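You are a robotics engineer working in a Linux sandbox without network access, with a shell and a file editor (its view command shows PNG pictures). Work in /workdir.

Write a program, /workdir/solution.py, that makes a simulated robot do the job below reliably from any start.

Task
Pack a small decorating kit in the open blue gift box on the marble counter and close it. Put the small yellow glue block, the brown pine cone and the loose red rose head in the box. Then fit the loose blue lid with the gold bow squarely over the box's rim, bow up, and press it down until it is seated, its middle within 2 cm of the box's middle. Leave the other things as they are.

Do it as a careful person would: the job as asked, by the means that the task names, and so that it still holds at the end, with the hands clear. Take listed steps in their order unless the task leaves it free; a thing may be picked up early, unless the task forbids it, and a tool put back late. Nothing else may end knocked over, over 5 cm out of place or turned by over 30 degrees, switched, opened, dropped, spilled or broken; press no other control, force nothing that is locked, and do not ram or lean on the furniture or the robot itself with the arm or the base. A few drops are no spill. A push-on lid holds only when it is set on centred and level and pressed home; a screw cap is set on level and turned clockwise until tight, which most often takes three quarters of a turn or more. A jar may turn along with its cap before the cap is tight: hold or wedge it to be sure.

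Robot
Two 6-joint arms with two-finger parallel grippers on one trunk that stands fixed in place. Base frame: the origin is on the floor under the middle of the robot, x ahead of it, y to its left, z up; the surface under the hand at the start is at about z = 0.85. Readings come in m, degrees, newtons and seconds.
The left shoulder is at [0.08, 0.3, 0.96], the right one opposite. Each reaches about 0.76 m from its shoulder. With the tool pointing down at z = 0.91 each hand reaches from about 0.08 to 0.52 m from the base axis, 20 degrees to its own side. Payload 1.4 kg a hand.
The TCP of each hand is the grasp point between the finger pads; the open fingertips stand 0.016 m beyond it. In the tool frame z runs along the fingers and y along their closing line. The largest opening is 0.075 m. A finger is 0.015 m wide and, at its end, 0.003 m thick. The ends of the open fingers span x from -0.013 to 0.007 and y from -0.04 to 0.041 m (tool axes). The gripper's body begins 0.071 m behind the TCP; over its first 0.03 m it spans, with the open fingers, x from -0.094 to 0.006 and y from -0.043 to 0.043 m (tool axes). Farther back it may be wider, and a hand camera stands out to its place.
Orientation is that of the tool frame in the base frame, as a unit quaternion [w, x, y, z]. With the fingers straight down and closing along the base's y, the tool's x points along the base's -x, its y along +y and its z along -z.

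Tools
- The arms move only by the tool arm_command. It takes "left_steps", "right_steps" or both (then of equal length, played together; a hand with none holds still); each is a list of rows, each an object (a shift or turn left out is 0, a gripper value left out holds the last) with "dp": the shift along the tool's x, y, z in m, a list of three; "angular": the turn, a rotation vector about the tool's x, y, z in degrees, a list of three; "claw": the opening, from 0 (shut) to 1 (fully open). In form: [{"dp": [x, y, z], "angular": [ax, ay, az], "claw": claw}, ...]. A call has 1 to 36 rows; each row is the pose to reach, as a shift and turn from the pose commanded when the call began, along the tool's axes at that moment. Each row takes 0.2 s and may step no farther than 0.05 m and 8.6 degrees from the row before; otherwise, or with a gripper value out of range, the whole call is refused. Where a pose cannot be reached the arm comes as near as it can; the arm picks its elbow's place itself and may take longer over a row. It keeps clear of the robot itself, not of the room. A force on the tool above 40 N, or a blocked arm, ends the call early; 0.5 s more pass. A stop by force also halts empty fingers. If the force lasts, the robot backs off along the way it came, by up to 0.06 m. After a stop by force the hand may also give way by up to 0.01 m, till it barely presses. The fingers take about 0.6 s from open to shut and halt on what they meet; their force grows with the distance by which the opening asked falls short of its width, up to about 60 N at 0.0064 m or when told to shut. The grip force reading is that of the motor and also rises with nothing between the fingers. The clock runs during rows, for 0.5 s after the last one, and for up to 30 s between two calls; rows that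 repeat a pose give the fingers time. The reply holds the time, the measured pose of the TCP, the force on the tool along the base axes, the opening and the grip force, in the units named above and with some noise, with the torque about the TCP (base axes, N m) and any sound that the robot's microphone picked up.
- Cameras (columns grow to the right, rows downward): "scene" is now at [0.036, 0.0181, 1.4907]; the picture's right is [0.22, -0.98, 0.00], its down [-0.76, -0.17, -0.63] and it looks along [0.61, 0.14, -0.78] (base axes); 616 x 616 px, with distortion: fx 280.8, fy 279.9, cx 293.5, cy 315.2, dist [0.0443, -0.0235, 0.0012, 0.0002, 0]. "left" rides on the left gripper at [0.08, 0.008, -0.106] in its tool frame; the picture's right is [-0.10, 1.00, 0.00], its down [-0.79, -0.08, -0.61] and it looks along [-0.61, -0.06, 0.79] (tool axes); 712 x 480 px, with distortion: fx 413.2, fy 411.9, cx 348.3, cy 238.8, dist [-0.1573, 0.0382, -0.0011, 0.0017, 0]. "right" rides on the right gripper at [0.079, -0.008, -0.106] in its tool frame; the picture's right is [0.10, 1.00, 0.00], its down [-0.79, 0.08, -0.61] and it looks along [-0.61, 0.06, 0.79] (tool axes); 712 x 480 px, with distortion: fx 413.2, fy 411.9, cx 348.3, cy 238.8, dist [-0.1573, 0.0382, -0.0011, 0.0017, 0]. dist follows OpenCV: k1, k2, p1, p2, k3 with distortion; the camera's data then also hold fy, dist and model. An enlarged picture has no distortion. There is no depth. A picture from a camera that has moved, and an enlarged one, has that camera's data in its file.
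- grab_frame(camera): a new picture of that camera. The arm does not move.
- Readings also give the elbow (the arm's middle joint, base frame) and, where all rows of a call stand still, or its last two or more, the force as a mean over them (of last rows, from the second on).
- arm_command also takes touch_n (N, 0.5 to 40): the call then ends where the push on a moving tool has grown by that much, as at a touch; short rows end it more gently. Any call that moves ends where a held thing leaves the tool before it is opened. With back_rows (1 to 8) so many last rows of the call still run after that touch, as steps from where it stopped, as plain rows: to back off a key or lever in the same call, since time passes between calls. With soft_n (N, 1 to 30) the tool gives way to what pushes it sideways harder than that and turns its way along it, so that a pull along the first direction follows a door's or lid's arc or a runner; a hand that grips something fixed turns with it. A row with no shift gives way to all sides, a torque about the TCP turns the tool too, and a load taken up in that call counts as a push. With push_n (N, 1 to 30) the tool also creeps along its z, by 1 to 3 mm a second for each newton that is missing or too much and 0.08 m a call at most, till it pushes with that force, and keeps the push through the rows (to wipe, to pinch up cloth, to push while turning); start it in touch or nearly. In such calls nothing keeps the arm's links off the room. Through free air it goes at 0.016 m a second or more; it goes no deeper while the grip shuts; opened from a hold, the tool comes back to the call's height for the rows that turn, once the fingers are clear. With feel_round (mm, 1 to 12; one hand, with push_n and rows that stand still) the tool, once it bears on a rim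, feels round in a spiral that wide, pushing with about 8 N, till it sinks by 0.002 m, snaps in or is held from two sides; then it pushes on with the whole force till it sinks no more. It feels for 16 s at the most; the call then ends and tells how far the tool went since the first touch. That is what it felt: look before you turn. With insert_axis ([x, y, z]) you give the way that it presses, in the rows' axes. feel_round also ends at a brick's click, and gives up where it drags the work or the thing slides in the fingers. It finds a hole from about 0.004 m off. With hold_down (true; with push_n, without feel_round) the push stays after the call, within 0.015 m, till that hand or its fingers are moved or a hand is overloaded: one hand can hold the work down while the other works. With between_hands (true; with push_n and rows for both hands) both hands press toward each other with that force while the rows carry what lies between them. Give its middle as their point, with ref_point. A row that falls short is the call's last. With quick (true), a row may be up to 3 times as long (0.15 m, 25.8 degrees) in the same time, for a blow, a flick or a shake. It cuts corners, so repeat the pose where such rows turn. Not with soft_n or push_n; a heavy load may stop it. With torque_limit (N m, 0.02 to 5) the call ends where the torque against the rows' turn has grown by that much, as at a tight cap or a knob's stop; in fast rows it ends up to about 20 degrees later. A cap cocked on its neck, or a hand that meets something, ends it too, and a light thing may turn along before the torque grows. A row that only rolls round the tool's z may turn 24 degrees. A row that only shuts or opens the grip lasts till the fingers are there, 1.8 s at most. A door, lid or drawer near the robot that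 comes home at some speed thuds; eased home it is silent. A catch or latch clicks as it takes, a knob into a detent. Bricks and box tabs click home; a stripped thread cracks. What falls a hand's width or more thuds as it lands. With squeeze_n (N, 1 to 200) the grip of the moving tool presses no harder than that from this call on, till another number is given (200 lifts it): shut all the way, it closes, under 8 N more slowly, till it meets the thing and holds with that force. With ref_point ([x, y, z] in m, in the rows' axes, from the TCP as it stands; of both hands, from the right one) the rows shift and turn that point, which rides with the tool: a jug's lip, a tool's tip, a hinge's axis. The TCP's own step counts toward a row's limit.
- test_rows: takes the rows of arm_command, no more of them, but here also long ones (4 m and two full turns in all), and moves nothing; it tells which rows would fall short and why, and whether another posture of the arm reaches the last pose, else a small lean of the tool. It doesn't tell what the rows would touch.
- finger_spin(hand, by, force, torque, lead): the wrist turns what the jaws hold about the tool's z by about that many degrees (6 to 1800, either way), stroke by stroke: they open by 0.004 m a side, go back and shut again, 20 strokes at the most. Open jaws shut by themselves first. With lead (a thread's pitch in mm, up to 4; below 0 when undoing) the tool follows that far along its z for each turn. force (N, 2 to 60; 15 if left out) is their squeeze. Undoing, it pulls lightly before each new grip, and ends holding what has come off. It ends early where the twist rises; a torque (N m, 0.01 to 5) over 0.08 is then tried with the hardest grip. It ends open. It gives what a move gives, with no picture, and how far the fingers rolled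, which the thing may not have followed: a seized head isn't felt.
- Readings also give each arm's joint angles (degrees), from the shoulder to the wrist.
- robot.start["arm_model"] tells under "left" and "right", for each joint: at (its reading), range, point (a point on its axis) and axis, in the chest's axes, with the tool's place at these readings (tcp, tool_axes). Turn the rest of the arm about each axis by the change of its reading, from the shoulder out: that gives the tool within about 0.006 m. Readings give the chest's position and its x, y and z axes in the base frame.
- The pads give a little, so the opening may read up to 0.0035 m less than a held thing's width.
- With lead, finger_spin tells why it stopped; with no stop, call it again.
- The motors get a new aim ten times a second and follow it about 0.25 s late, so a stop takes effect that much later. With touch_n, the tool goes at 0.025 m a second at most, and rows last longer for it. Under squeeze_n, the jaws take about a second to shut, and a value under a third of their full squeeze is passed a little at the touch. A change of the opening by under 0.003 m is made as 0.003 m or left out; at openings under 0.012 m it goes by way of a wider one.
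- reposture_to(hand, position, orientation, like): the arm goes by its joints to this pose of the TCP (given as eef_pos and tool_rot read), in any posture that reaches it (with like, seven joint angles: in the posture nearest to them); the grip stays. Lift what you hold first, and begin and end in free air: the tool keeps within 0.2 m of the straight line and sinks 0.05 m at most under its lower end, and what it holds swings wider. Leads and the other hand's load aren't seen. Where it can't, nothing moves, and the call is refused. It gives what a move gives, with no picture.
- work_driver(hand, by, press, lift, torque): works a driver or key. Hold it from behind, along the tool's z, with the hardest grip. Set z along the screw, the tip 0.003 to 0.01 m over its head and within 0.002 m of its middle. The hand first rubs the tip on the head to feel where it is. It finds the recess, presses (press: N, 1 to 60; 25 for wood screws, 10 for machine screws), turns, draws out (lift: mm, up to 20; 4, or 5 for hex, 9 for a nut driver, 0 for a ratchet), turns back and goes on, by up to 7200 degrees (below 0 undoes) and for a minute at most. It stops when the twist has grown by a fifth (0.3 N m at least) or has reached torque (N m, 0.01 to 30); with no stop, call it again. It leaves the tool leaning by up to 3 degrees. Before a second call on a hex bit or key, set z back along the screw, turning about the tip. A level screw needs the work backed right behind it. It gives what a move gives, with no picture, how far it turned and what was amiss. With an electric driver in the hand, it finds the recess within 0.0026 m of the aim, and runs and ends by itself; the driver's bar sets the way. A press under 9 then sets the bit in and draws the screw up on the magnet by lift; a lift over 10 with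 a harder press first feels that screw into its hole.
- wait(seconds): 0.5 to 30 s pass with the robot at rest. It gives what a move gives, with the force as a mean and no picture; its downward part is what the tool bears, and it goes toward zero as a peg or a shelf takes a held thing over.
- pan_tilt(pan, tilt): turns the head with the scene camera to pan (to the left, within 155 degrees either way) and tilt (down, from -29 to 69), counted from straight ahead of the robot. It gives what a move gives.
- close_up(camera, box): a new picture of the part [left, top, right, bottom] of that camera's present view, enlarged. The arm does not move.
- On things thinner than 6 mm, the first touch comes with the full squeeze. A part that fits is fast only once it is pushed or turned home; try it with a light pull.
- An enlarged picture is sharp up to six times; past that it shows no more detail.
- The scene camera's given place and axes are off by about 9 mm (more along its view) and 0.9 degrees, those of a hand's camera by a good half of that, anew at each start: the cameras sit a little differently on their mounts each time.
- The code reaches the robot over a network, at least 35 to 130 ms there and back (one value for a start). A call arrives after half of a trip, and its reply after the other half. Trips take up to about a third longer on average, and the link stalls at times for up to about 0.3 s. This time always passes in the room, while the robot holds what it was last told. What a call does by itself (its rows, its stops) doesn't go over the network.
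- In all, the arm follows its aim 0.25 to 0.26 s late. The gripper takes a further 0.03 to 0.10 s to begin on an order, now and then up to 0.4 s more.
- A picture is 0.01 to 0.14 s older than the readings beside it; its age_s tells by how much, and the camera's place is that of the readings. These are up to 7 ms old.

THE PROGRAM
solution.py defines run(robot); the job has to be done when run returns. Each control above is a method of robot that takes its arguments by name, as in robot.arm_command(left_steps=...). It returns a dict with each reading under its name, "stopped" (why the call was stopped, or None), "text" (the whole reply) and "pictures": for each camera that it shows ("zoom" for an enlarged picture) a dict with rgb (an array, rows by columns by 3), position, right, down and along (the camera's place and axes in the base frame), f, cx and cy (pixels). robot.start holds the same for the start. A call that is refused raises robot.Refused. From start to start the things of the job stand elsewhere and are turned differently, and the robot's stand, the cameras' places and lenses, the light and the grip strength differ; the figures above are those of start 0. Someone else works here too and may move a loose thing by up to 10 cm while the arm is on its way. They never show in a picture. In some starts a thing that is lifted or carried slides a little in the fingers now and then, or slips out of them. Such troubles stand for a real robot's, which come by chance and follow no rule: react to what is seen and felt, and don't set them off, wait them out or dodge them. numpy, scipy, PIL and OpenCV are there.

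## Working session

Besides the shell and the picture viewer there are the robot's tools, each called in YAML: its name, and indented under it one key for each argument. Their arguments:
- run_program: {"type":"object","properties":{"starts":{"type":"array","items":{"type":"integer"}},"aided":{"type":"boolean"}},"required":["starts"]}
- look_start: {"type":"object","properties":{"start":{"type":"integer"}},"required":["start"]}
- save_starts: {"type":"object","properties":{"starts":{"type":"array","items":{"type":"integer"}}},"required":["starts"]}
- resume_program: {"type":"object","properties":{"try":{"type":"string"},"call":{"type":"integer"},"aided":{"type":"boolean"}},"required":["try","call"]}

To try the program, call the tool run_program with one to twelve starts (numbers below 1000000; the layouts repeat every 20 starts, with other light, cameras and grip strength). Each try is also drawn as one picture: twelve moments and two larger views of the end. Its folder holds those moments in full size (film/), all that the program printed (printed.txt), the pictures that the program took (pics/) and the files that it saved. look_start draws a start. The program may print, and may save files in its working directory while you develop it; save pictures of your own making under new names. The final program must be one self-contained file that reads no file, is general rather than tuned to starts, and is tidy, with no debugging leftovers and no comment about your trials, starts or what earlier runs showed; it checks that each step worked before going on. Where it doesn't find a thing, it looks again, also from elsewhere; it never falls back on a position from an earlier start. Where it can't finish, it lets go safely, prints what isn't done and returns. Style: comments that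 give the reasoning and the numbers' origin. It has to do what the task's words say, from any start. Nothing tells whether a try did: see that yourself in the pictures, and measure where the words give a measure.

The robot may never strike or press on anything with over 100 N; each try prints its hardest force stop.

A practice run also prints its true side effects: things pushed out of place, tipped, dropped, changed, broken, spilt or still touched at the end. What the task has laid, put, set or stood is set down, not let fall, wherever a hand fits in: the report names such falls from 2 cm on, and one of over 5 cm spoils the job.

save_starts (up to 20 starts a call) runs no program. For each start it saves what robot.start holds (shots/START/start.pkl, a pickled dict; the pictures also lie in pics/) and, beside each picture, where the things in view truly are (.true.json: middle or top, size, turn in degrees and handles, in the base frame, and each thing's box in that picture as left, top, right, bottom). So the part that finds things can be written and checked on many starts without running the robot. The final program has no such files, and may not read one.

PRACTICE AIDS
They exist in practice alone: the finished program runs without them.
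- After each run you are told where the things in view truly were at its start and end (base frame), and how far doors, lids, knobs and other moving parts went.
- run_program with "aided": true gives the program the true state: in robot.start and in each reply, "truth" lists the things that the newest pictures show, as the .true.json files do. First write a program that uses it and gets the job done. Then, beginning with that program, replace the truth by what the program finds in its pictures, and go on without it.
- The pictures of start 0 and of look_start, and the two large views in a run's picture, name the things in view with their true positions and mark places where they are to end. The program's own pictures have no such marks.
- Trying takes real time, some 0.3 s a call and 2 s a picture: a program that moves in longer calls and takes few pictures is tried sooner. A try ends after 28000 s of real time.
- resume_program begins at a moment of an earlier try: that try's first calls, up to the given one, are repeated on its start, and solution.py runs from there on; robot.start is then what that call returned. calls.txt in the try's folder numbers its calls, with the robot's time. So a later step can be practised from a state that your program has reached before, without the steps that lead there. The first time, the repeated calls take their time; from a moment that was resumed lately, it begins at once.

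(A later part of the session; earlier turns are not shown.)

```bash
cd /workdir; cat src/d_vis.py
```

```text
# ---------------------------------------------------------------- pictures

def camera_pose(picture):
    """A picture's camera as the robot tells it (x right, y down, z along)."""
    axes = np.stack([picture["right"], picture["down"], picture["along"]], 1)
    return frame(Rotation.from_matrix(axes).as_matrix(), picture["position"])


class View:
    """A picture with its lens; `camera` gives the camera's pose under the present belief.

    Light and colour cast are judged against `marble`, the counter's colour in this camera.
    """

    def __init__(self, picture, camera, marble=None):
        self.rgb = cv2.GaussianBlur(np.float32(picture["rgb"])[..., :3], (0, 0), 0.8)
        self.focal = np.array([picture["f"], picture.get("fy", picture["f"])])
        self.centre = np.array([picture["cx"], picture["cy"]])
        self.lens = np.array(picture.get("dist", np.zeros(5)), float)
        self.camera, self.pose = camera, camera()
        self.cool = self.rgb[..., 2] - self.rgb[..., 0]
        self.hidden = np.zeros(self.cool.shape, np.float32)
        self.marble = self.counter_colour() if marble is None else marble

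    def project(self, points, pose=None):
        """Pixels of points; those behind or far beside the camera land outside the picture."""
        pose = self.pose if pose is None else pose
        local = (np.asarray(points) - pose[:3, 3]) @ pose[:3, :3]
        x, y = np.moveaxis(local[..., :2] / np.maximum(local[..., 2:], 1e-3), -1, 0)
        k1, k2, p1, p2 = self.lens[:4]
        r2 = np.minimum(x * x + y * y, 3.0)
        gain = 1 + k1 * r2 + k2 * r2 * r2
        bent = vectors(x * gain + 2 * p1 * x * y + p2 * (r2 + 2 * x * x),
                       y * gain + p1 * (r2 + 2 * y * y) + 2 * p2 * x * y)
        return np.clip(bent, -10, 10) * self.focal + self.centre

    def on_level(self, pixel, height):
        """Where the ray through a pixel meets a level plane."""
        flat = cv2.undistortPointsIter(np.reshape((pixel - self.centre) / self.focal, (1, 1, 2)),
                                       np.eye(3), self.lens, None, None, (3, 30, 1e-8))
        ray, eye = self.pose[:3, :3] @ np.r_[flat.ravel(), 1], self.pose[:3, 3]
        return eye + ray * (height - eye[2]) / min(ray[2], -1e-3)

    def eye_in(self, pose):
        return carry(inverse(pose), [self.pose[:3, 3]])[0]

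    def sample(self, layer, pixels, outside=0.0):
        pixels = np.asarray(pixels, np.float32)
        flat = pixels.reshape(-1, 2)
        padded = np.resize(flat, (-(-len(flat) // 512), 512, 2))     # OpenCV limits a map's sides
        values = cv2.remap(layer, padded, None, cv2.INTER_LINEAR,
                           borderMode=cv2.BORDER_CONSTANT, borderValue=outside)
        return values.ravel()[:len(flat)].reshape(pixels.shape[:-1])

    def hide(self, pieces):
        """Marks what convex pieces cover, with a few pixels to spare, as the hidden part."""
        mask = np.zeros(self.cool.shape, np.uint8)
        for piece in pieces:
            ahead = piece[(piece - self.pose[:3, 3]) @ self.pose[:3, 2] > 0.02]
            if len(ahead):
                cv2.fillConvexPoly(mask, cv2.convexHull(np.int32(self.project(ahead))), 1)
        self.hidden = np.float32(cv2.dilate(mask, np.ones((9, 9))))

    def counter_colour(self):
        """The median of the beige pixels on the counter; None if too little of it is in view."""
        pixels = self.project(vectors(*np.mgrid[0.46:0.8:0.01, -0.4:0.5:0.01], TABLE))
        red, green, blue = rgb = np.array([self.sample(self.rgb[..., k], pixels) for k in range(3)])
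        beige = (red > green) & (green > 1.12 * blue) & (red < 1.9 * blue) & (green > 70)
        return np.median(rgb[:, beige], 1) if beige.sum() > 150 else None

    def colour(self, name):
        """How surely (0 to 1) each pixel has a colour. The ramps lie midway to the look-alikes."""
        marble = np.float32([160, 140, 110] if self.marble is None else self.marble)
        red, green, blue = np.moveaxis(np.log((self.rgb + 8) / (marble + 8)), -1, 0)
        if name == "blue":      # but not the teal of a tape dispenser
            return ramp(blue - red, 0.35, 0.6) * ramp(2 * green - red - blue, 0.25, 0.05)
        if name == "yellow":    # bright, and neither the green of a leaf nor red
            return (ramp((red + green) / 2 - blue, 0.1, 0.28) * ramp(red, -0.65, -0.4)
                    * ramp(abs(red - green - 0.12), 0.32, 0.22))
        if name == "brown":     # dark, warmer than the grey gripper, and not red
            return (ramp(green, -0.35, -0.7) * ramp(red - blue, -0.1, 0.12)
                    * ramp(red - green, 0.8, 0.55))
        return ramp(red - green, 0.55, 0.9) * ramp(red, -1.2, -0.8)


class Match:
    """The best of some poses of a thing, each slid over a view by up to `reach` metres.

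    `score` is the share of the thing's colour in its outline less that in a band round it;
    `seen` is the share of the outline that is not hidden. `layer` holds the colour, centred on
    zero so that hidden pixels count neither way.
    """

    def __init__(self, view, layer, thing, poses, reach):
        self.score, self.seen, self.pose = 0.0, 0.0, poses[0]
        middle = poses[0, :3, 3] + thing.high / 2 * UP
        centre = view.project(middle)
        # The picture is resampled so that the thing spans 48 cells.
        cell = abs(view.project(carry(poses[0], thing.hull)) - centre).max() / 24
        slide = int(min(reach * view.focal[0] / norm(middle - view.pose[:3, 3]) / cell, 150)) + 1
        steps = np.arange(-32 - slide, 33 + slide) * cell
        grid = centre + vectors(steps, steps[:, None])
        window = view.sample(layer, grid)
        if window.max() < 0.25:
            return
        for pose in poses:
            inside = np.zeros((65, 65), np.uint8)
            for value, pieces in zip((1, 0), thing.patches(view.eye_in(pose))):
                for piece in pieces:
                    cells = (view.project(carry(pose, piece)) - centre) / cell + 32
                    cv2.fillConvexPoly(inside, cv2.convexHull(np.int32(16 * cells)), value, 8, 4)
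            band = cv2.dilate(inside, np.ones((9, 9))) - inside
            kernel = np.float32(inside / max(inside.sum(), 1) - band / max(band.sum(), 1))
            _, score, _, (u, v) = cv2.minMaxLoc(cv2.matchTemplate(window, kernel, cv2.TM_CCORR))
            if score > self.score:
                covered = view.sample(view.hidden, grid[v:v + 65, u:u + 65][inside > 0], 1.0)
                self.score, self.seen, self.pixel = score, 1 - covered.mean(), grid[v + 32, u + 32]
                self.pose = shifted(pose, view.on_level(self.pixel, middle[2]) - middle)


def match_edges(view, thing, pose, reach):
    """Looks up to `reach` pixels to either side of each model edge for the end of the blue.

    Gives the model points that found it, the pixels where, the normals, and how many were in view.
    """
    rows = thing.edges(view.eye_in(pose))
    rows = rows[view.sample(view.hidden, view.project(carry(pose, rows[:, :3])), 1.0) < 0.1]
    points, thin = rows[:, :3], ~rows[:, 6:].any(1)
    if not len(rows):
        return points, None, None, 0
    pixels, ahead, inward = (view.project(carry(pose, points + 0.001 * step))
                             for step in (0, rows[:, 3:6], rows[:, 6:]))
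    tangents = (ahead - pixels) / (norm(ahead - pixels)[:, None] + 1e-9)
    normals = tangents[:, ::-1] * [1, -1]
    normals[np.sum(normals * (inward - pixels), 1) < 0] *= -1
    steps = np.arange(-reach - 4.5, reach + 4.6, 0.5)
    track = pixels[:, None] + steps[:, None] * normals[:, None]
    cool = sum(view.sample(view.cool, track + side * tangents[:, None], np.nan)
               for side in (-1.5, 0, 1.5)) / 3
    # A thin rim is a ridge over 4 pixels to either side, any other edge a step over 1.
    ridge = cool[:, 8:-8] - (cool[:, :-16] + cool[:, 16:]) / 2
    answer = np.nan_to_num(np.where(thin[:, None], ridge, cool[:, 10:-6] - cool[:, 6:-10]))
    answer[view.sample(view.hidden, track[:, 8:-8], 1.0) > 0.1] = 0
    steps = steps[8:-8]
    best = np.argmax((answer * (1 - 0.4 * (steps / reach) ** 2))[:, 1:-1], 1) + 1
    before, peak, after = (answer[np.arange(len(best)), best + k] for k in (-1, 0, 1))
    good = (peak > 8) & (peak >= np.maximum(before, after))       # 8 levels: above the grain
    offset = steps[best] + 0.25 * (before - after) / np.minimum(before - 2 * peak + after, -1e-6)
    found = pixels + offset[:, None] * normals
    return points[good], found[good], normals[good], len(points)


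class Fit:
    """The pose of the box or the lid, refined on its edges in a view.

    `share` is the part of the edges in view that the picture bears out, `count` their number,
    `weight` the information matrix of the pose (for nudged steps, at one pixel of noise).
    """

    def __init__(self, view, thing, pose, reach=14):
        guess, prior = pose, np.repeat([0.01, 0.05], 3) ** -2.0
        self.pose, self.share, self.count, self.weight = pose, 0.0, 0, np.zeros((6, 6))
        for width in (reach, 0.7 * reach, 0.5 * reach, max(reach / 3, 3), 3, 2, 2):
            points, found, normals, total = match_edges(view, thing, pose, width)
            if len(points) < 12:
                return
            for _ in range(3):
                miss, slope = jacobian(lambda step: np.sum(
                    (view.project(carry(nudged(pose, step), points)) - found) * normals, 1), 6)
                trust = 1 / (1 + (3 * miss / width) ** 2) / max(width / 3, 1) ** 2
                weight = slope.T @ (slope * trust[:, None])
                pull = slope.T @ (trust * miss) + prior * difference(pose, guess)
                pose = nudged(pose, -np.linalg.solve(weight + np.diag(prior), pull))
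        self.pose, self.weight = pose, weight
        self.count = int(np.sum(abs(miss) < 1))
        self.share = self.count / total


def fingertip(sign):
    """The corner of an open finger that its hand's camera sees as the tip, in tool axes."""
    return np.array([0.007, sign * (OPEN / 2 + 0.00125), 0.014])


def find_tip(view, tool, sign):
    """The pixel of an open fingertip, or None where something dark behind it spoils its outline."""
    tip, root = view.project(carry(tool, [fingertip(sign), [0, sign * (OPEN / 2 + 0.004), -0.035]]))
    light = view.rgb.mean(2) + 3 * np.maximum(view.cool + 5, 0)       # blue counts as light
    (u, v), (left, top) = np.int32(root), np.int32(tip) - 50
    dark = np.percentile(light[v - 15:v + 15, u - 15:u + 15], 70)
    back = min(np.median(light[top:top + 40, left + 20:left + 80]), 3 * dark)
    mask = np.zeros(light.shape, np.uint8)
    window = np.s_[top:, min(left, u - 20):max(left + 100, u + 20)]
    mask[window] = light[window] < (dark + back) / 2
    labels = cv2.connectedComponents(cv2.morphologyEx(mask, cv2.MORPH_OPEN, np.ones((5, 5))))[1]
    if not labels[v, u] or back < 1.5 * dark:
        return None
    rows, columns = np.nonzero(labels == labels[v, u])
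    below = rows - rows.min()
    widths = np.array([np.sum(below == k) for k in (5, 15, 30)])
    if np.any(abs(widths - [12.5, 21.5, 33.5]) > [3, 4, 6]):          # the taper of a clean tip
        return None
    return np.array([columns[below < 8].mean(), rows.min()])
```

```bash
cd /workdir; cat src/e_arm.py src/g_eyes.py
```

```text
# ---------------------------------------------------------------- moving an arm

class Trouble(Exception):
    """A step did not work; the message says what was seen or felt."""


class Arm:
    """One arm. Its methods take true poses; the joints' offsets and friction are hidden here."""

    # Friction lets each joint lag this far behind its command, either way.
    PLAY = np.array([0.15, 0.6, 0.55, 0.45, 0.3, 0.3]) * DEGREE

    # The joints' stiffness in N m a radian, from their lag under a known load.
    STIFFNESS = np.array([80, 80, 80, 10, 10, 10])

    def __init__(self, robot, side, belief):
        self.robot, self.side, self.belief = robot, side, belief
        self.link = Linkage(robot.start, side)
        self.take(robot.start)
        self.command, self.play, self.bias = self.read, np.zeros(6), np.zeros(6)
        self.eye = inverse(self.read) @ camera_pose(robot.start["pictures"][side])
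        self.load, self.marble, self.tips = None, None, {-1: [], 1: []}
        # The spreads cover the errors that the robot's description gives.
        belief.reset(side, np.r_[np.array([1, 1.5, 1.5, 3, 2.5, 2.5]) * DEGREE, [0.004] * 3])
        belief.reset(side + " eye", np.repeat([0.004, 0.4 * DEGREE], 3))

    def take(self, reply):
        rot = Rotation.from_quat(np.roll(reply[self.side + "_tool_rot"], -1)).as_matrix()
        self.read = frame(rot, reply[self.side + "_eef_pos"])
        self.width = reply[self.side + "_width"]

    def pose(self, posture):
        """The true tool pose at a posture as the motors read it."""
        error = self.belief[self.side]
        return shifted(self.link.pose(posture + error[:6]), error[6:])

    def posture(self, pose):
        """The posture that the motors read at a true tool pose."""
        error = self.belief[self.side]
        return self.link.posture(shifted(pose, -error[6:])) - error[:6]

    @property
    def tool(self):
        return self.pose(self.link.posture(self.read))

    @property
    def mount(self):
        return nudged(self.eye, self.belief[self.side + " eye"])

    def pieces(self):
        """The hand and the arm as convex pieces in the base frame."""
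        tool, joints = self.tool, self.link.joints(self.link.posture(self.read))
        ball = block(*[(-LINK_RADIUS, LINK_RADIUS)] * 3)
        return ([carry(tool, piece) for piece in finger_pieces(self.width) + [BODY]],
                [carry(tool, piece) for piece in (MOTOR, STALK, CAMERA)]
                + [np.r_[first + ball, last + ball] for first, last in zip(joints, joints[1:])])

    def view(self, picture=None):
        """A picture from the hand's camera. The first ones also show where that really sits."""
        picture = picture or self.robot.grab_frame(camera=self.side)["pictures"][self.side]
        posture = self.link.posture(camera_pose(picture) @ inverse(self.eye))
        view = View(picture, lambda: self.pose(posture) @ self.mount, self.marble)
        self.marble = view.marble
        for sign, found in self.tips.items():
            if self.width > OPEN - 0.001 and len(found) < 2:
                pixel = find_tip(view, self.pose(posture), sign)
                found += [] if pixel is None else [pixel]
                if len(found) == 2 and norm(found[0] - found[1]) > 2:    # one of them is wrong
                    del found[0]
                elif len(found) == 2:
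                    self.belief.learn(lambda: view.project(fingertip(sign), self.mount) - pixel, 5)
        return view

    def send(self, commands, claw=None, **options):
        """Plays commanded poses as rows. Gives the reason if the robot stopped early."""
        for first in range(0, len(commands), 36):
            part = commands[first:first + 36]
            steps = difference(inverse(self.command) @ part, np.eye(4))
            rows = [{"dp": step[:3].tolist(), "angular": np.degrees(step[3:]).tolist()}
                    for step in steps]
            if claw is not None:
                rows[0]["claw"] = claw
            self.reply = self.robot.arm_command(**{self.side + "_steps": rows}, **options)
            self.take(self.reply)
            self.command = part[-1]
            if self.reply["stopped"] or "out of reach" in self.reply["text"]:
                self.command = self.link.pose(self.link.posture(self.read) + self.play + self.bias)
                return self.reply["stopped"] or "a pose was out of reach"
        return None

    def move(self, poses, pace=0.03, touching=False, **options):
        """Goes through poses, at most `pace` metres a row, easing in and out.

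        A joint that reverses gets its play added to the command, so the tool stays on the way.
        Its lag at the end corrects the next move, unless the tool may be `touching` something.
        """
        marks = np.r_[[self.link.posture(self.read)], self.posture(np.reshape(poses, (-1, 4, 4)))]
        way = self.link.pose(marks)
        steps = difference(way[1:], way[:-1])
        at = np.r_[0, np.cumsum(np.maximum(norm(steps[:, :3]) / pace, norm(steps[:, 3:]) / 0.1))]
        for count in range(int(1.5 * at[-1]) + 2, 400):
            eased = at[-1] * (1 - np.cos(np.linspace(0, np.pi, count + 1))) / 2
            postures = np.stack([np.interp(eased, at, joint) for joint in marks.T], 1)
            plays = [self.play]
            for step in np.diff(postures, axis=0):
                plays.append(np.clip(plays[-1] + 6 * step, -self.PLAY, self.PLAY))
            commands = self.link.pose((postures + plays + self.bias)[1:])
            steps = difference(commands, np.r_[[self.command], commands[:-1]])
            if norm(steps[:, :3]).max() < 0.048 and norm(steps[:, 3:]).max() < 8 * DEGREE:
                break
        self.play = plays[-1]
        stopped = self.send(np.r_[commands, commands[-1:]], **options)
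        now = self.link.posture(self.read)
        if not stopped and not touching:
            # What lag is left is play in a joint that hardly moved, and sag in the others.
            lag = self.link.posture(self.command) - now
            self.play = np.where(abs(now - marks[0]) > DEGREE, self.play,
                                 np.clip(lag - self.bias, -self.PLAY, self.PLAY))
            self.bias = np.clip(lag - self.play, -2 * DEGREE, 2 * DEGREE)
        # The joints' offsets drift a little with the posture.
        self.belief.loosen(self.side, np.sqrt(abs(now - marks[0]).max())
                           * np.r_[[0.25 * DEGREE] * 6, [0.0008] * 3])
        return stopped

    def go(self, poses, pace=0.03, **options):
        """A move that has to get through."""
        stopped = self.move(poses, pace, **options)
        if stopped:
            raise Trouble(f"the {self.side} arm stopped: {stopped}")

    def settle(self, goal, within=0.0015):
        for _ in range(4):
            error = difference(goal, self.tool)
            if norm(error[:3]) + 0.03 * norm(error[3:]) < within:
                break
            self.go(goal)

    def press(self, pose, force):
        """Pushes straight down at a pose; a force of 0 ends the push.

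        The wrist is eight times softer than the arm, so a command that merely lay deeper would
        push aslant. Each joint is instead commanded ahead by its own share of the load.
        """
        posture = self.posture(pose)
        height = jacobian(lambda step: self.pose(posture + step)[2, 3], 6)[1]
        goal = posture + self.bias - force * height / self.STIFFNESS - np.sign(force * height) * self.PLAY
        now = self.link.posture(self.command)
        count = int(abs(goal - now).max() / (2 * DEGREE)) + 2
        postures = np.linspace(now, goal, count + 1)[np.r_[1:count + 1, count, count]]
        self.play = -np.sign(force * height) * self.PLAY
        return self.send(self.link.pose(postures))

    def open(self, width=OPEN):
        self.send(np.array([self.command] * 2), claw=min(width / OPEN, 1.0))

    def shut(self, squeeze):
        """Closes until the fingers have come to rest."""
        for _ in range(4):
            before = self.width
            self.send(np.array([self.command] * 3), claw=0.0, squeeze_n=squeeze)
            if abs(self.width - before) < 0.001:
                break

    @property
    def held(self):
        """The load's pose in the tool's axes."""
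        return inverse(self.tool) @ self.load.pose

    def hold(self, thing, held):
        self.load = thing
        thing.free(self.tool @ held, 0.003, self)

    def release(self, width, height=None):
        """Lets go of the load, which stays as it is or comes to stand at a height."""
        thing, self.load = self.load, None
        if height is None:
            thing.free(thing.pose, 0.005)
        else:
            thing.stand(thing.pose, 0.01, height)
        self.open(width)


# ---------------------------------------------------------------- keeping track of the things

class Eyes:
    """Takes pictures, finds the things in them and passes what they show to the belief."""

    def __init__(self, robot, belief, arms, things):
        self.robot, self.belief, self.arms, self.things = robot, belief, arms, things
        self.box = things[0]
        self.whole, self.marble = None, None
        belief.reset("head", np.r_[0.006, 0.006, 0.009, [0.6 * DEGREE] * 3])

    def head_view(self, picture):
        told = camera_pose(picture)
        view = View(picture, lambda: told @ nudged(np.eye(4), self.belief["head"]), self.marble)
        self.marble = view.marble
        return view

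    def wide(self):
        self.whole = self.head_view(self.robot.grab_frame(camera="scene")["pictures"]["scene"])
        return self.whole

    def close(self, point, radius=0.125):
        """An enlarged scene picture of what lies round a point."""
        view, pose = self.whole, self.whole.camera()
        half = radius * view.focal[0] / norm(point - pose[:3, 3])
        size = np.array(view.cool.shape[::-1])
        centre = np.clip(view.project(point, pose), half + 1, size - half - 1)
        box = np.int32(np.r_[centre - half, centre + half]).tolist()
        return self.head_view(self.robot.close_up(camera="scene", box=box)["pictures"]["zoom"])

    def in_box(self, pose):
        return abs((inverse(self.box.pose) @ pose)[:2, 3]).max() < BOX_HALF

    def layer(self, view, thing, anywhere=False):
        """Hides what stands before a thing in a view, and gives the layer of its colour."""
        view.pose = view.camera()
        eye, pieces = view.pose[:3, 3], []
        for arm in self.arms:
            gripper, rest = arm.pieces()
            own = norm(eye - arm.tool[:3, 3]) < 0.16
            pieces += gripper if own else gripper + rest
        for other in self.things:
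            if other is thing or other.anchor is None:
                continue
            if other is self.box and not anywhere and thing.middle[2] < TABLE + BOX_HIGH \
                    and not thing.edges and self.in_box(thing.pose):
                pieces += [carry(other.pose, wall)
                           for wall in other.patches(view.eye_in(other.pose))[0]]
            elif anywhere or norm(other.middle - eye) < norm(thing.middle - eye) and not (
                    other is self.box and thing.pose[2, 3] > TABLE + 0.05):
                pieces += [carry(other.pose, piece)
                           for piece in [other.hull] + other.patches(view.eye_in(other.pose))[1]]
        view.hide(pieces)
        return (view.colour(thing.colour) - 0.5) * (1 - view.hidden)

    @staticmethod
    def turns(thing, pose, step):
        """A pose turned through all the looks that the thing has."""
        return pose @ frame(turn(2, np.arange(-thing.period / 2, thing.period / 2 + 1e-3, step)))

    def sight(self, view, thing, reach=0.11):
        """Looks for a thing within `reach` of where it should be, and learns from it if it's there."""
        layer, pose = self.layer(view, thing), thing.pose
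        resting = not thing.holder and pose[2, 3] < TABLE + 0.01
        if thing.edges and view.eye_in(pose)[2] < thing.high + 0.03:
            return False                 # seen edge-on, its outline says too little
        share = 0.45
        if not (thing.edges and thing.holder):
            # The outline changes with the place, so the wide search is followed by a narrow one.
            for width, step in ((reach, 10 * DEGREE), (0.015, 4 * DEGREE)):
                match = Match(view, layer, thing, self.turns(thing, pose, step), width)
                pose = match.pose
            say("  match", thing.name, round(match.score, 2), round(match.seen, 2))  #DEV
            if match.seen < 0.4 or match.score < 0.5 * match.seen:
                if not thing.edges:
                    return False
                # From above, the box shows hardly any blue; then nearly all its edges must fit.
                pose, share = thing.pose, 0.7
        if thing.edges:
            miss, pose = self.fitted(view, thing, pose, share)
            if not miss:
                return False
        else:
            # An item's outline gives its middle to about 1.5 mm, less well where part is hidden.
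            spread = 0.0015 * view.focal[0] / norm(thing.middle - view.pose[:3, 3]) / match.seen**3

            def miss():
                turned = wrapped(yaw_of(thing.pose) - yaw_of(pose), thing.period or np.pi)
                return np.r_[(view.project(thing.middle, view.camera()) - match.pixel) / spread,
                             bool(thing.period and resting) * turned / (5 * DEGREE)]

        before = thing.pose
        if not self.belief.learn(miss, 6):
            # Too far off to be an error of the cameras: the thing has been moved, or has slid.
            say("  MOVED", thing.name, (pose[:3, 3] - before[:3, 3]) * 1000, miss())  #DEV
            if resting:
                thing.stand(pose, height=thing.pose[2, 3])
            else:
                thing.free(pose if thing.edges else thing.pose, 0.01, thing.holder)
            if not self.belief.learn(miss, 12):
                return False
            if thing is self.box:
                for item in filter(lambda item: item.packed, self.things):
                    item.stand(thing.pose @ inverse(before) @ item.pose, 0.01, TABLE + BOX_FLOOR)
        say("  saw", thing.name, thing.pose[:3, 3] * 1000, round(np.degrees(yaw_of(thing.pose)), 1), "moved", (thing.pose - before)[:3, 3] * 1000, "miss", miss())  #DEV
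        return True

    @staticmethod
    def fitted(view, thing, pose, share):
        """The measurement that the edges of the box or the lid give, if enough of them show."""
        fit = max((Fit(view, thing, pose, reach) for reach in (20, 8)), key=lambda fit: fit.count)
        say("  fit", thing.name, round(fit.share, 2), fit.count)  #DEV
        if fit.share < share or fit.count < 30:
            return None, pose
        # Neighbouring edge points err alike, so they count as 0.5 px; the model itself is good
        # to 0.3 mm, 0.2 degrees and, as to the distance that its size gives, 0.3 per cent.
        floor = np.diag(np.repeat([0.0003, 0.2 * DEGREE], 3) ** 2)
        ray = 0.003 * (fit.pose - view.pose)[:3, 3]
        floor[:3, :3] += np.outer(ray, ray)
        cov = 0.25 * np.linalg.inv(fit.weight + 1e-3 * np.eye(6)) + floor
        root, taken = np.linalg.inv(np.linalg.cholesky(cov)), view.pose

        def miss():
            step = difference(taken @ inverse(view.camera()) @ thing.pose, fit.pose)
            return root @ step

        # Of the turns that look alike, the one nearest to the belief is meant.
        off = yaw_of(inverse(fit.pose) @ thing.pose)
        fit.pose = fit.pose @ frame(turn(2, off - wrapped(off, thing.period)))
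        return miss, fit.pose

    def search(self, view, thing):
        """Looks for a thing all over the part of the counter that the arms can reach."""
        layer = self.layer(view, thing, anywhere=True)
        matches = [Match(view, layer, thing, self.turns(thing, standing(x, y, 0), 10 * DEGREE), 0.05)
                   for x, y in product(np.arange(0.36, 0.77, 0.08), np.arange(-0.44, 0.53, 0.08))]
        matches.sort(key=lambda match: -match.score)
        say("  search", thing.name, [(round(m.score, 2), (m.pose[:2, 3] * 1000).round().tolist()) for m in matches[:4]])  #DEV
        for match in matches[:4]:
            if match.score > 0.35:
                thing.stand(match.pose)
                if self.sight(self.close(thing.middle) if view is self.whole else view, thing, 0.03):
                    return True
        thing.anchor = None
        return False
```

```bash
cd /workdir; cat src/f_plan.py
```

```text
# ---------------------------------------------------------------- planning

FINGER_POINTS = wire(finger_pieces(0.002), 0.015)
BODY_POINTS = wire([BODY], 0.02)
OUTER_POINTS = wire([MOTOR, STALK, CAMERA], 0.025)
RISE = 0.125        # a way up from a grip is this high, which takes a load over the box's rim
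WAY = np.array([0, 0.1, 0.22, 0.36, 0.5, 0.65, 0.8, 1])


def away(link, poses, amount, lift, back, side, lean):
    """Poses moved up, back toward the arm's base and sideways, and leant outward, by an amount."""
    outward = turn(2, link.bearing(poses[..., :3, 3]))
    shift = outward @ vectors(-back * amount, side * amount, lift * amount)[..., None]
    rot = outward @ turn(1, -lean * amount) @ np.swapaxes(outward, -1, -2)
    return frame(rot @ poses[..., :3, :3], poses[..., :3, 3] + shift[..., 0])


def way_up(link, pose, back, side, lean):
    """The way from a grip into free air, for one grip or many.

    It begins square to the closing line, so that the fingers slide past what lies between them.
    """
    pose = pose[..., None, :, :]
    way = away(link, pose, WAY, RISE, *(np.asarray(part)[..., None] for part in (back, side, lean)))
    closing = pose[..., :3, 1]
    across = np.sum((way - pose)[..., :3, 3] * closing, -1) * ramp(WAY, 0.7, 0.25)
    return shifted(way, -across[..., None] * closing)


class Planner:
    """Chooses poses and ways for an arm, among the things as they are now believed to stand.

    Costs are about 1 for a mild drawback; one over FAILS means a touch or a pose out of reach.
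    """

    FAILS = 12

    def __init__(self, arm, things, area):
        self.arm, self.link = arm, arm.link
        self.solids = {}
        self.waiting = sum(not thing.packed for thing in things if not thing.edges) - 1
        for thing in things:
            if thing.anchor is not None and not thing.holder:
                top = carry(thing.pose, thing.hull)[:, 2].max()
                self.solids[thing.name] = (thing.pose, [thing.half] * 2, thing.corner, top)
                if isinstance(thing, Lid):
                    self.solids["bow"] = (thing.pose, [0.015, 0.043], 0.01, top + 0.023)
        # The other things on the counter are not modelled. They stand round the area where the
        # job's things were seen, so all that lies 0.11 m beyond or beside it counts as 0.1 m high.
        (near, right), (far, left) = area
        for name, place in (("far", (far + 0.61, 0)), ("right", (0.85, right - 0.61)),
                            ("left", (0.85, left + 0.65))):
            self.solids[name] = (standing(*place, 0), [0.5, 0.5], 0.0, TABLE + 0.1)
        # Within that area the counter is sure to be there to set something down on.
        self.spots = [(near + 0.02, max(far, near + 0.04)), (right, left), (-np.pi, np.pi)]

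    def gap(self, points, skip=(), inside=False):
        """The least distance of points from the solids; with `inside`, the box is hollow.

        The counter's height is known far better than the rest, so it gets 8 mm of credit.
        """
        x, y, z = np.moveaxis(np.float32(points), -1, 0)
        gap = z - np.float32(TABLE + inside * BOX_FLOOR - 0.008)
        for name, (pose, half, corner, top) in self.solids.items():
            hollow = inside and name == Box.name
            if name in skip:
                continue
            near = z < top + 0.03
            if not hollow:
                size = norm(half) + 0.03
                near &= (abs(x - float(pose[0, 3])) < size) & (abs(y - float(pose[1, 3])) < size)
            local = np.c_[x[near] - pose[0, 3], y[near] - pose[1, 3]] @ turn(2, yaw_of(pose))[:2, :2]
            u, v = (abs(local) - half + corner).T
            flat = np.where((u > 0) & (v > 0), np.hypot(u, v), np.maximum(u, v)) - corner
            flat, over = -flat - BOX_WALL if hollow else flat, z[near] - top
            gap[near] = np.minimum(gap[near], np.where(
                (flat > 0) & (over > 0), np.hypot(flat, over), np.maximum(flat, over)))
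        return gap.min(-1)

    def strain(self, way, width, load=None, held=None, skip=(), inside=False, wanted=0.012):
        """The cost of each pose on ways, for coming near things or the ends of the arm's range.

        `held` is the pose of the load in the tool's axes; `skip` names solids that may be touched.
        """
        spread = np.sign(FINGER_POINTS) * [0, 0.5, 0]
        fingers = FINGER_POINTS + spread * (np.asarray(width)[..., None, None, None] - 0.002)
        postures = self.arm.posture(way)
        gaps = [self.gap(carry(way, fingers), skip, inside),
                self.gap(carry(way, BODY_POINTS), skip, inside),
                self.gap(carry(way, OUTER_POINTS)),
                self.gap(self.link.joints(postures)[..., 2:, :] - LINK_RADIUS * UP)]
        if load:
            gaps.append(self.gap(carry(way @ held[..., None, :, :], load.bulk), skip, inside))
        # Either term is 9 where nothing is left to spare.
        return (np.square(3 * np.maximum(1 - np.min(gaps, 0) / wanted, 0))
                + np.square(3 * np.maximum(1 - self.link.room(postures) / 0.015, 0)))

    def route(self, goal):
        """A way from the tool to a goal: straight in the joints, with a hump where one is needed."""
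        arm, along_way = self.arm, np.linspace(0, 1, 17)
        first, last = arm.posture(arm.tool), arm.posture(goal)
        straight = arm.pose(first + (1 - np.cos(np.pi * along_way))[:, None] / 2 * (last - first))
        hump = np.sin(np.pi * along_way)
        held = inverse(arm.tool) @ arm.load.pose if arm.load else None

        def ways(lift, back, lean):
            return away(self.link, straight, hump, lift[:, None], back[:, None], 0, lean[:, None])

        def cost(lift, back, lean):
            strain = self.strain(ways(lift, back, lean), arm.width, arm.load, held, wanted=0.025)
            # The ends are given, so only what is worse than they are counts.
            allowed = np.maximum(strain[:, :1] * (1 - along_way) ** 4, strain[:, -1:] * along_way ** 4)
            return np.maximum(strain - allowed, 0).max(1) + 5 * (lift + abs(back)) + abs(lean)

        if cost(*np.zeros((3, 1)))[0] < 0.3:
            return straight
        best, least = cheapest(cost, [(0, 0.15), (-0.03, 0.12), (-0.3, 0.6)], 8)
        if least > self.FAILS:
            raise Trouble(f"the {arm.side} arm has no free way")
        return ways(*best[:, None])[0]

    def lookout(self, point, slant):
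        """A pose from which the hand's camera sees a point past the fingers.

        The hand is turned by about `slant` from the arm's plane.
        """
        def poses(turned, pitch, bank, distance):
            rot = pointing(self.link.bearing(point) + turned, pitch, bank)
            return frame(rot, point - (rot @ vectors(-0.033, 0, distance)[..., None])[..., 0])

        def cost(turned, pitch, bank, distance):
            strain = self.strain(poses(turned, pitch, bank, distance)[:, None], OPEN, wanted=0.04)
            return (strain[:, 0] + 4 * ((turned - slant) ** 2 + (pitch - 0.25) ** 2 + bank ** 2)
                    + 10 * distance)

        return poses(*cheapest(cost, [(-1.3, 1.3), (-0.3, 1.1), (-0.6, 0.6), (0.14, 0.25)], 20)[0])

    # A way up is chosen by how far it goes back and sideways, and how much the hand leans out.
    WAY_RANGES = [(-0.02, 0.11), (-0.04, 0.04), (-0.1, 0.35)]

    def way_out(self):
        """The way up into free air from where the hand is."""
        arm = self.arm
        held = inverse(arm.tool) @ arm.load.pose if arm.load else None
        box = self.solids.get(Box.name)
        inside = bool(box) and abs((inverse(box[0]) @ arm.tool)[:2, 3]).max() < BOX_HALF

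        def cost(back, side, lean):
            way = way_up(self.link, arm.tool, back, side, lean)
            return (self.strain(way, arm.width, arm.load, held, inside=inside).mean(1)
                    + 100 * (side**2 + back**2) + 3 * lean**2)

        return way_up(self.link, arm.tool, *cheapest(cost, self.WAY_RANGES, 10)[0])

    def set_down(self, wanted):
        """The way up from a free spot on the counter, near a wanted point, for the hand's load."""
        arm, load = self.arm, self.arm.load
        held = inverse(arm.tool) @ load.pose

        def ways(x, y, yaw, *way):
            return way_up(self.link, standing(x, y, yaw) @ inverse(held), *way)

        def cost(x, y, yaw, back, side, lean):
            way = ways(x, y, yaw, back, side, lean)
            return (self.strain(way, OPEN, load, held, wanted=0.03).max(1) + 3 * lean**2
                    + 20 * np.hypot(x - wanted[0], y - wanted[1]) + 100 * (side**2 + back**2))

        return ways(*cheapest(cost, self.spots + self.WAY_RANGES, 30)[0])

    def picks(self, item, turned, pitch, bank, width, back, side, lean):
        """Ways up from grips on an item, and their costs."""
        heading = self.link.bearing(item.middle) + turned
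        if item.period:
            heading = heading - wrapped(heading - yaw_of(item.pose), item.period)
        rot = pointing(heading, pitch, bank)
        # The middle of the pads goes to the item's waist, if the tips then clear the counter.
        point = np.r_[item.middle[:2], item.pose[2, 3] + item.waist] - rot @ [-0.003, 0, 0.004]
        tips = (rot[:, 2] * [0.006, 1, 0.016]).T
        lowest = point[:, 2] - abs(tips[0]) - abs(tips[1]) * width / 2 + tips[2]
        point[:, 2] += np.maximum(item.pose[2, 3] + 0.004 - lowest, 0)
        way = way_up(self.link, frame(rot, point), back, side, lean)
        cost = (self.strain(way, width, skip=[item.name]).max(1) + 0.4 * (turned**2 + pitch**2)
                + 0.5 * (bank / item.bank) ** 2 + ((OPEN - width) / 0.015) ** 2
                + 100 * (side**2 + (back - RISE * np.sin(pitch)) ** 2) + 3 * lean**2)
        return way, cost

    def drops(self, item, box, held, u, v, turned, tip, bank, fall, back, side, lean):
        """Ways up from places in the box for an item with a given hold, and their costs."""
        upright = np.swapaxes(held[..., :3, :3], -1, -2)       # the tool, if the item stands
        heading = np.arctan2(upright[..., 1, 1], upright[..., 0, 1]) - np.pi / 2
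        rot = (turn(2, self.link.bearing(box.middle) + turned) @ turn(0, bank) @ turn(1, -tip)
               @ turn(2, -heading))
        sunk = (item.hull @ rot[:, 2].T).min(0)
        place = carry(box.pose, vectors(u, v, BOX_FLOOR + fall - sunk))
        way = way_up(self.link, frame(rot, place) @ inverse(held), back, side, lean)
        # The places farthest from the shoulder are filled first: they get shut in later.
        nearness = norm(box.middle[:2] - self.link.base[:2]) + 0.05 - norm(
            place[:, :2] - self.link.base[:2])
        cost = (self.strain(way, item.width + 0.008, item, held, [item.name], True, 0.008).max(1)
                + self.waiting * (10 * nearness + 40 * (0.06 - np.hypot(u, v))) + 0.2 * turned**2
                + (tip**2 + bank**2) / item.lean**2 + (fall / 0.006) ** 2 + 3 * lean**2
                + 50 * (side**2 + back**2))
        return way, cost

    def drop_ranges(self, item):
        # A fall of 20 mm no longer counts as setting down; 12 mm leaves room for error.
        return [(-0.042, 0.042), (-0.042, 0.042), (-1.9, 1.9), (-item.lean, 2 * item.lean),
                (-item.lean, item.lean), (0, 0.012)] + self.WAY_RANGES

    def pick(self, item, box):
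        """The way up from a grip that also lets the item into the box; its opening and cost."""
        ranges = [(-1.9, 1.9), (-0.3, 0.95), (-item.bank, item.bank),
                  (2 * item.half + 0.012, OPEN)] + self.WAY_RANGES

        def cost(*values):
            way, taking = self.picks(item, *values[:7])
            return taking + self.drops(item, box, inverse(way[:, 0]) @ item.pose, *values[7:])[1]

        best, least = cheapest(cost, ranges + self.drop_ranges(item), 70)
        way, taking = self.picks(item, *best[:7, None])
        return way[0], best[3], taking[0], least

    def drop(self, item, box):
        """The way up from the best place in the box for the item in the hand, and its cost."""
        held = inverse(self.arm.tool) @ item.pose
        best, least = cheapest(lambda *values: self.drops(item, box, held, *values)[1],
                               self.drop_ranges(item), 60)
        self.last = best  #DEV
        return self.drops(item, box, held, *best[:, None])[0][0], least

    def bow_ways(self, lid, places, grips, skip):
        """The cost of coming straight down to places of the lid, with grips on its bow."""
        way = shifted((places @ grips)[:, None], np.array([0, HOVER / 2, HOVER])[:, None] * UP)
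        return self.strain(way, OPEN, lid, inverse(grips), [lid.name, "bow"] + skip).max(1)

    def lid_move(self, lid, source, target, skip, pitch, end, twist):
        """The cost of taking the lid from one place to another.

        The open fingers may come down with a twist, since the lid turns to them as they shut.
        """
        grips = bow_grip(pitch, end)
        source = source @ frame(turn(2, twist))
        return (self.bow_ways(lid, source, grips, [])
                + self.strain((source @ grips @ STAND_OFF)[:, None], OPEN)[:, 0]
                + self.bow_ways(lid, target, grips, skip) + 2 * pitch**2 + 8 * twist**2)

    def closing(self, lid, box, source, quarter, *grip):
        """The cost of taking the lid onto the box, which the hook pushes 1 cm farther away."""
        outward = turn(2, self.link.bearing(box.middle))[:, 0]
        return self.lid_move(lid, source, shifted(seat(box, quarter), 0.01 * outward), [box.name], *grip)

    GRIP_RANGES = [(0.1, 1.1), (-0.49, 1.49), (-0.75, 0.75)]
    CLOSING_RANGES = [(-0.49, 3.49)] + GRIP_RANGES


HOVER = 0.05            # height over its seat from which the lid comes down: 2 cm over the rim
STAND_OFF = frame(pos=(0, 0, -0.06))    # from here the hand's camera sees the whole lid


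def bow_grip(pitch, end):
    """Tool poses on the bow's knot in the lid's frame, from either end of the bow.

    The pads close across the ribbon of the loops, and the tips stay 2.5 mm over the lid's top.
    """
    rot = pointing(BOW_SKEW + (np.round(end) - 0.5) * np.pi, pitch)
    point = -rot @ [-0.003, 0, 0.006]
    point[..., 2] = LID_HIGH + 0.0025 + 0.016 * np.cos(pitch) + 0.005 * np.sin(pitch)
    return frame(rot, point)


def seat(box, quarter):
    """The pose of the seated lid, for a number of quarter turns."""
    return box.pose @ frame(turn(2, np.round(quarter) * np.pi / 2), LID_SEAT * UP)


def hook(seated, toward):
    """The lid's way onto the box, from above its seat, with the corner nearest to a point first.

    Coming straight down would need the lid within 1.5 mm. So it comes tilted by 9 degrees and
    6 mm wide, till that corner hangs 8 mm under the rim while the next ones are 7 mm over it.
    It then moves in until the skirt has pushed the light box 4 mm along, which squares the two,
    and keeps it pushed while it is levelled. This forgives 6 mm of error every way.
    """
    out = np.r_[np.sign(carry(inverse(seated), [toward])[0, :2]), 0]
    corner, rim = LID_HALF * out, BOX_HIGH - LID_SEAT
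    # Tilt in degrees, the corner's offset outward, and its height over the rim.
    stages = [(9, 0.006, 0.012), (9, 0.006, -0.008), (9, -0.0056, -0.008), (5, -0.0066, -0.013),
              (1, -0.0076, -0.017), (0, -0.007, -0.022), (0, -0.007, -rim)]
    steps = [np.r_[offset * out + (rim + height) * UP, tilt * DEGREE * np.cross(UP, out) / norm(out)]
             for tilt, offset, height in stages]
    return seated @ nudged(frame(pos=corner), steps) @ frame(pos=-corner)
```

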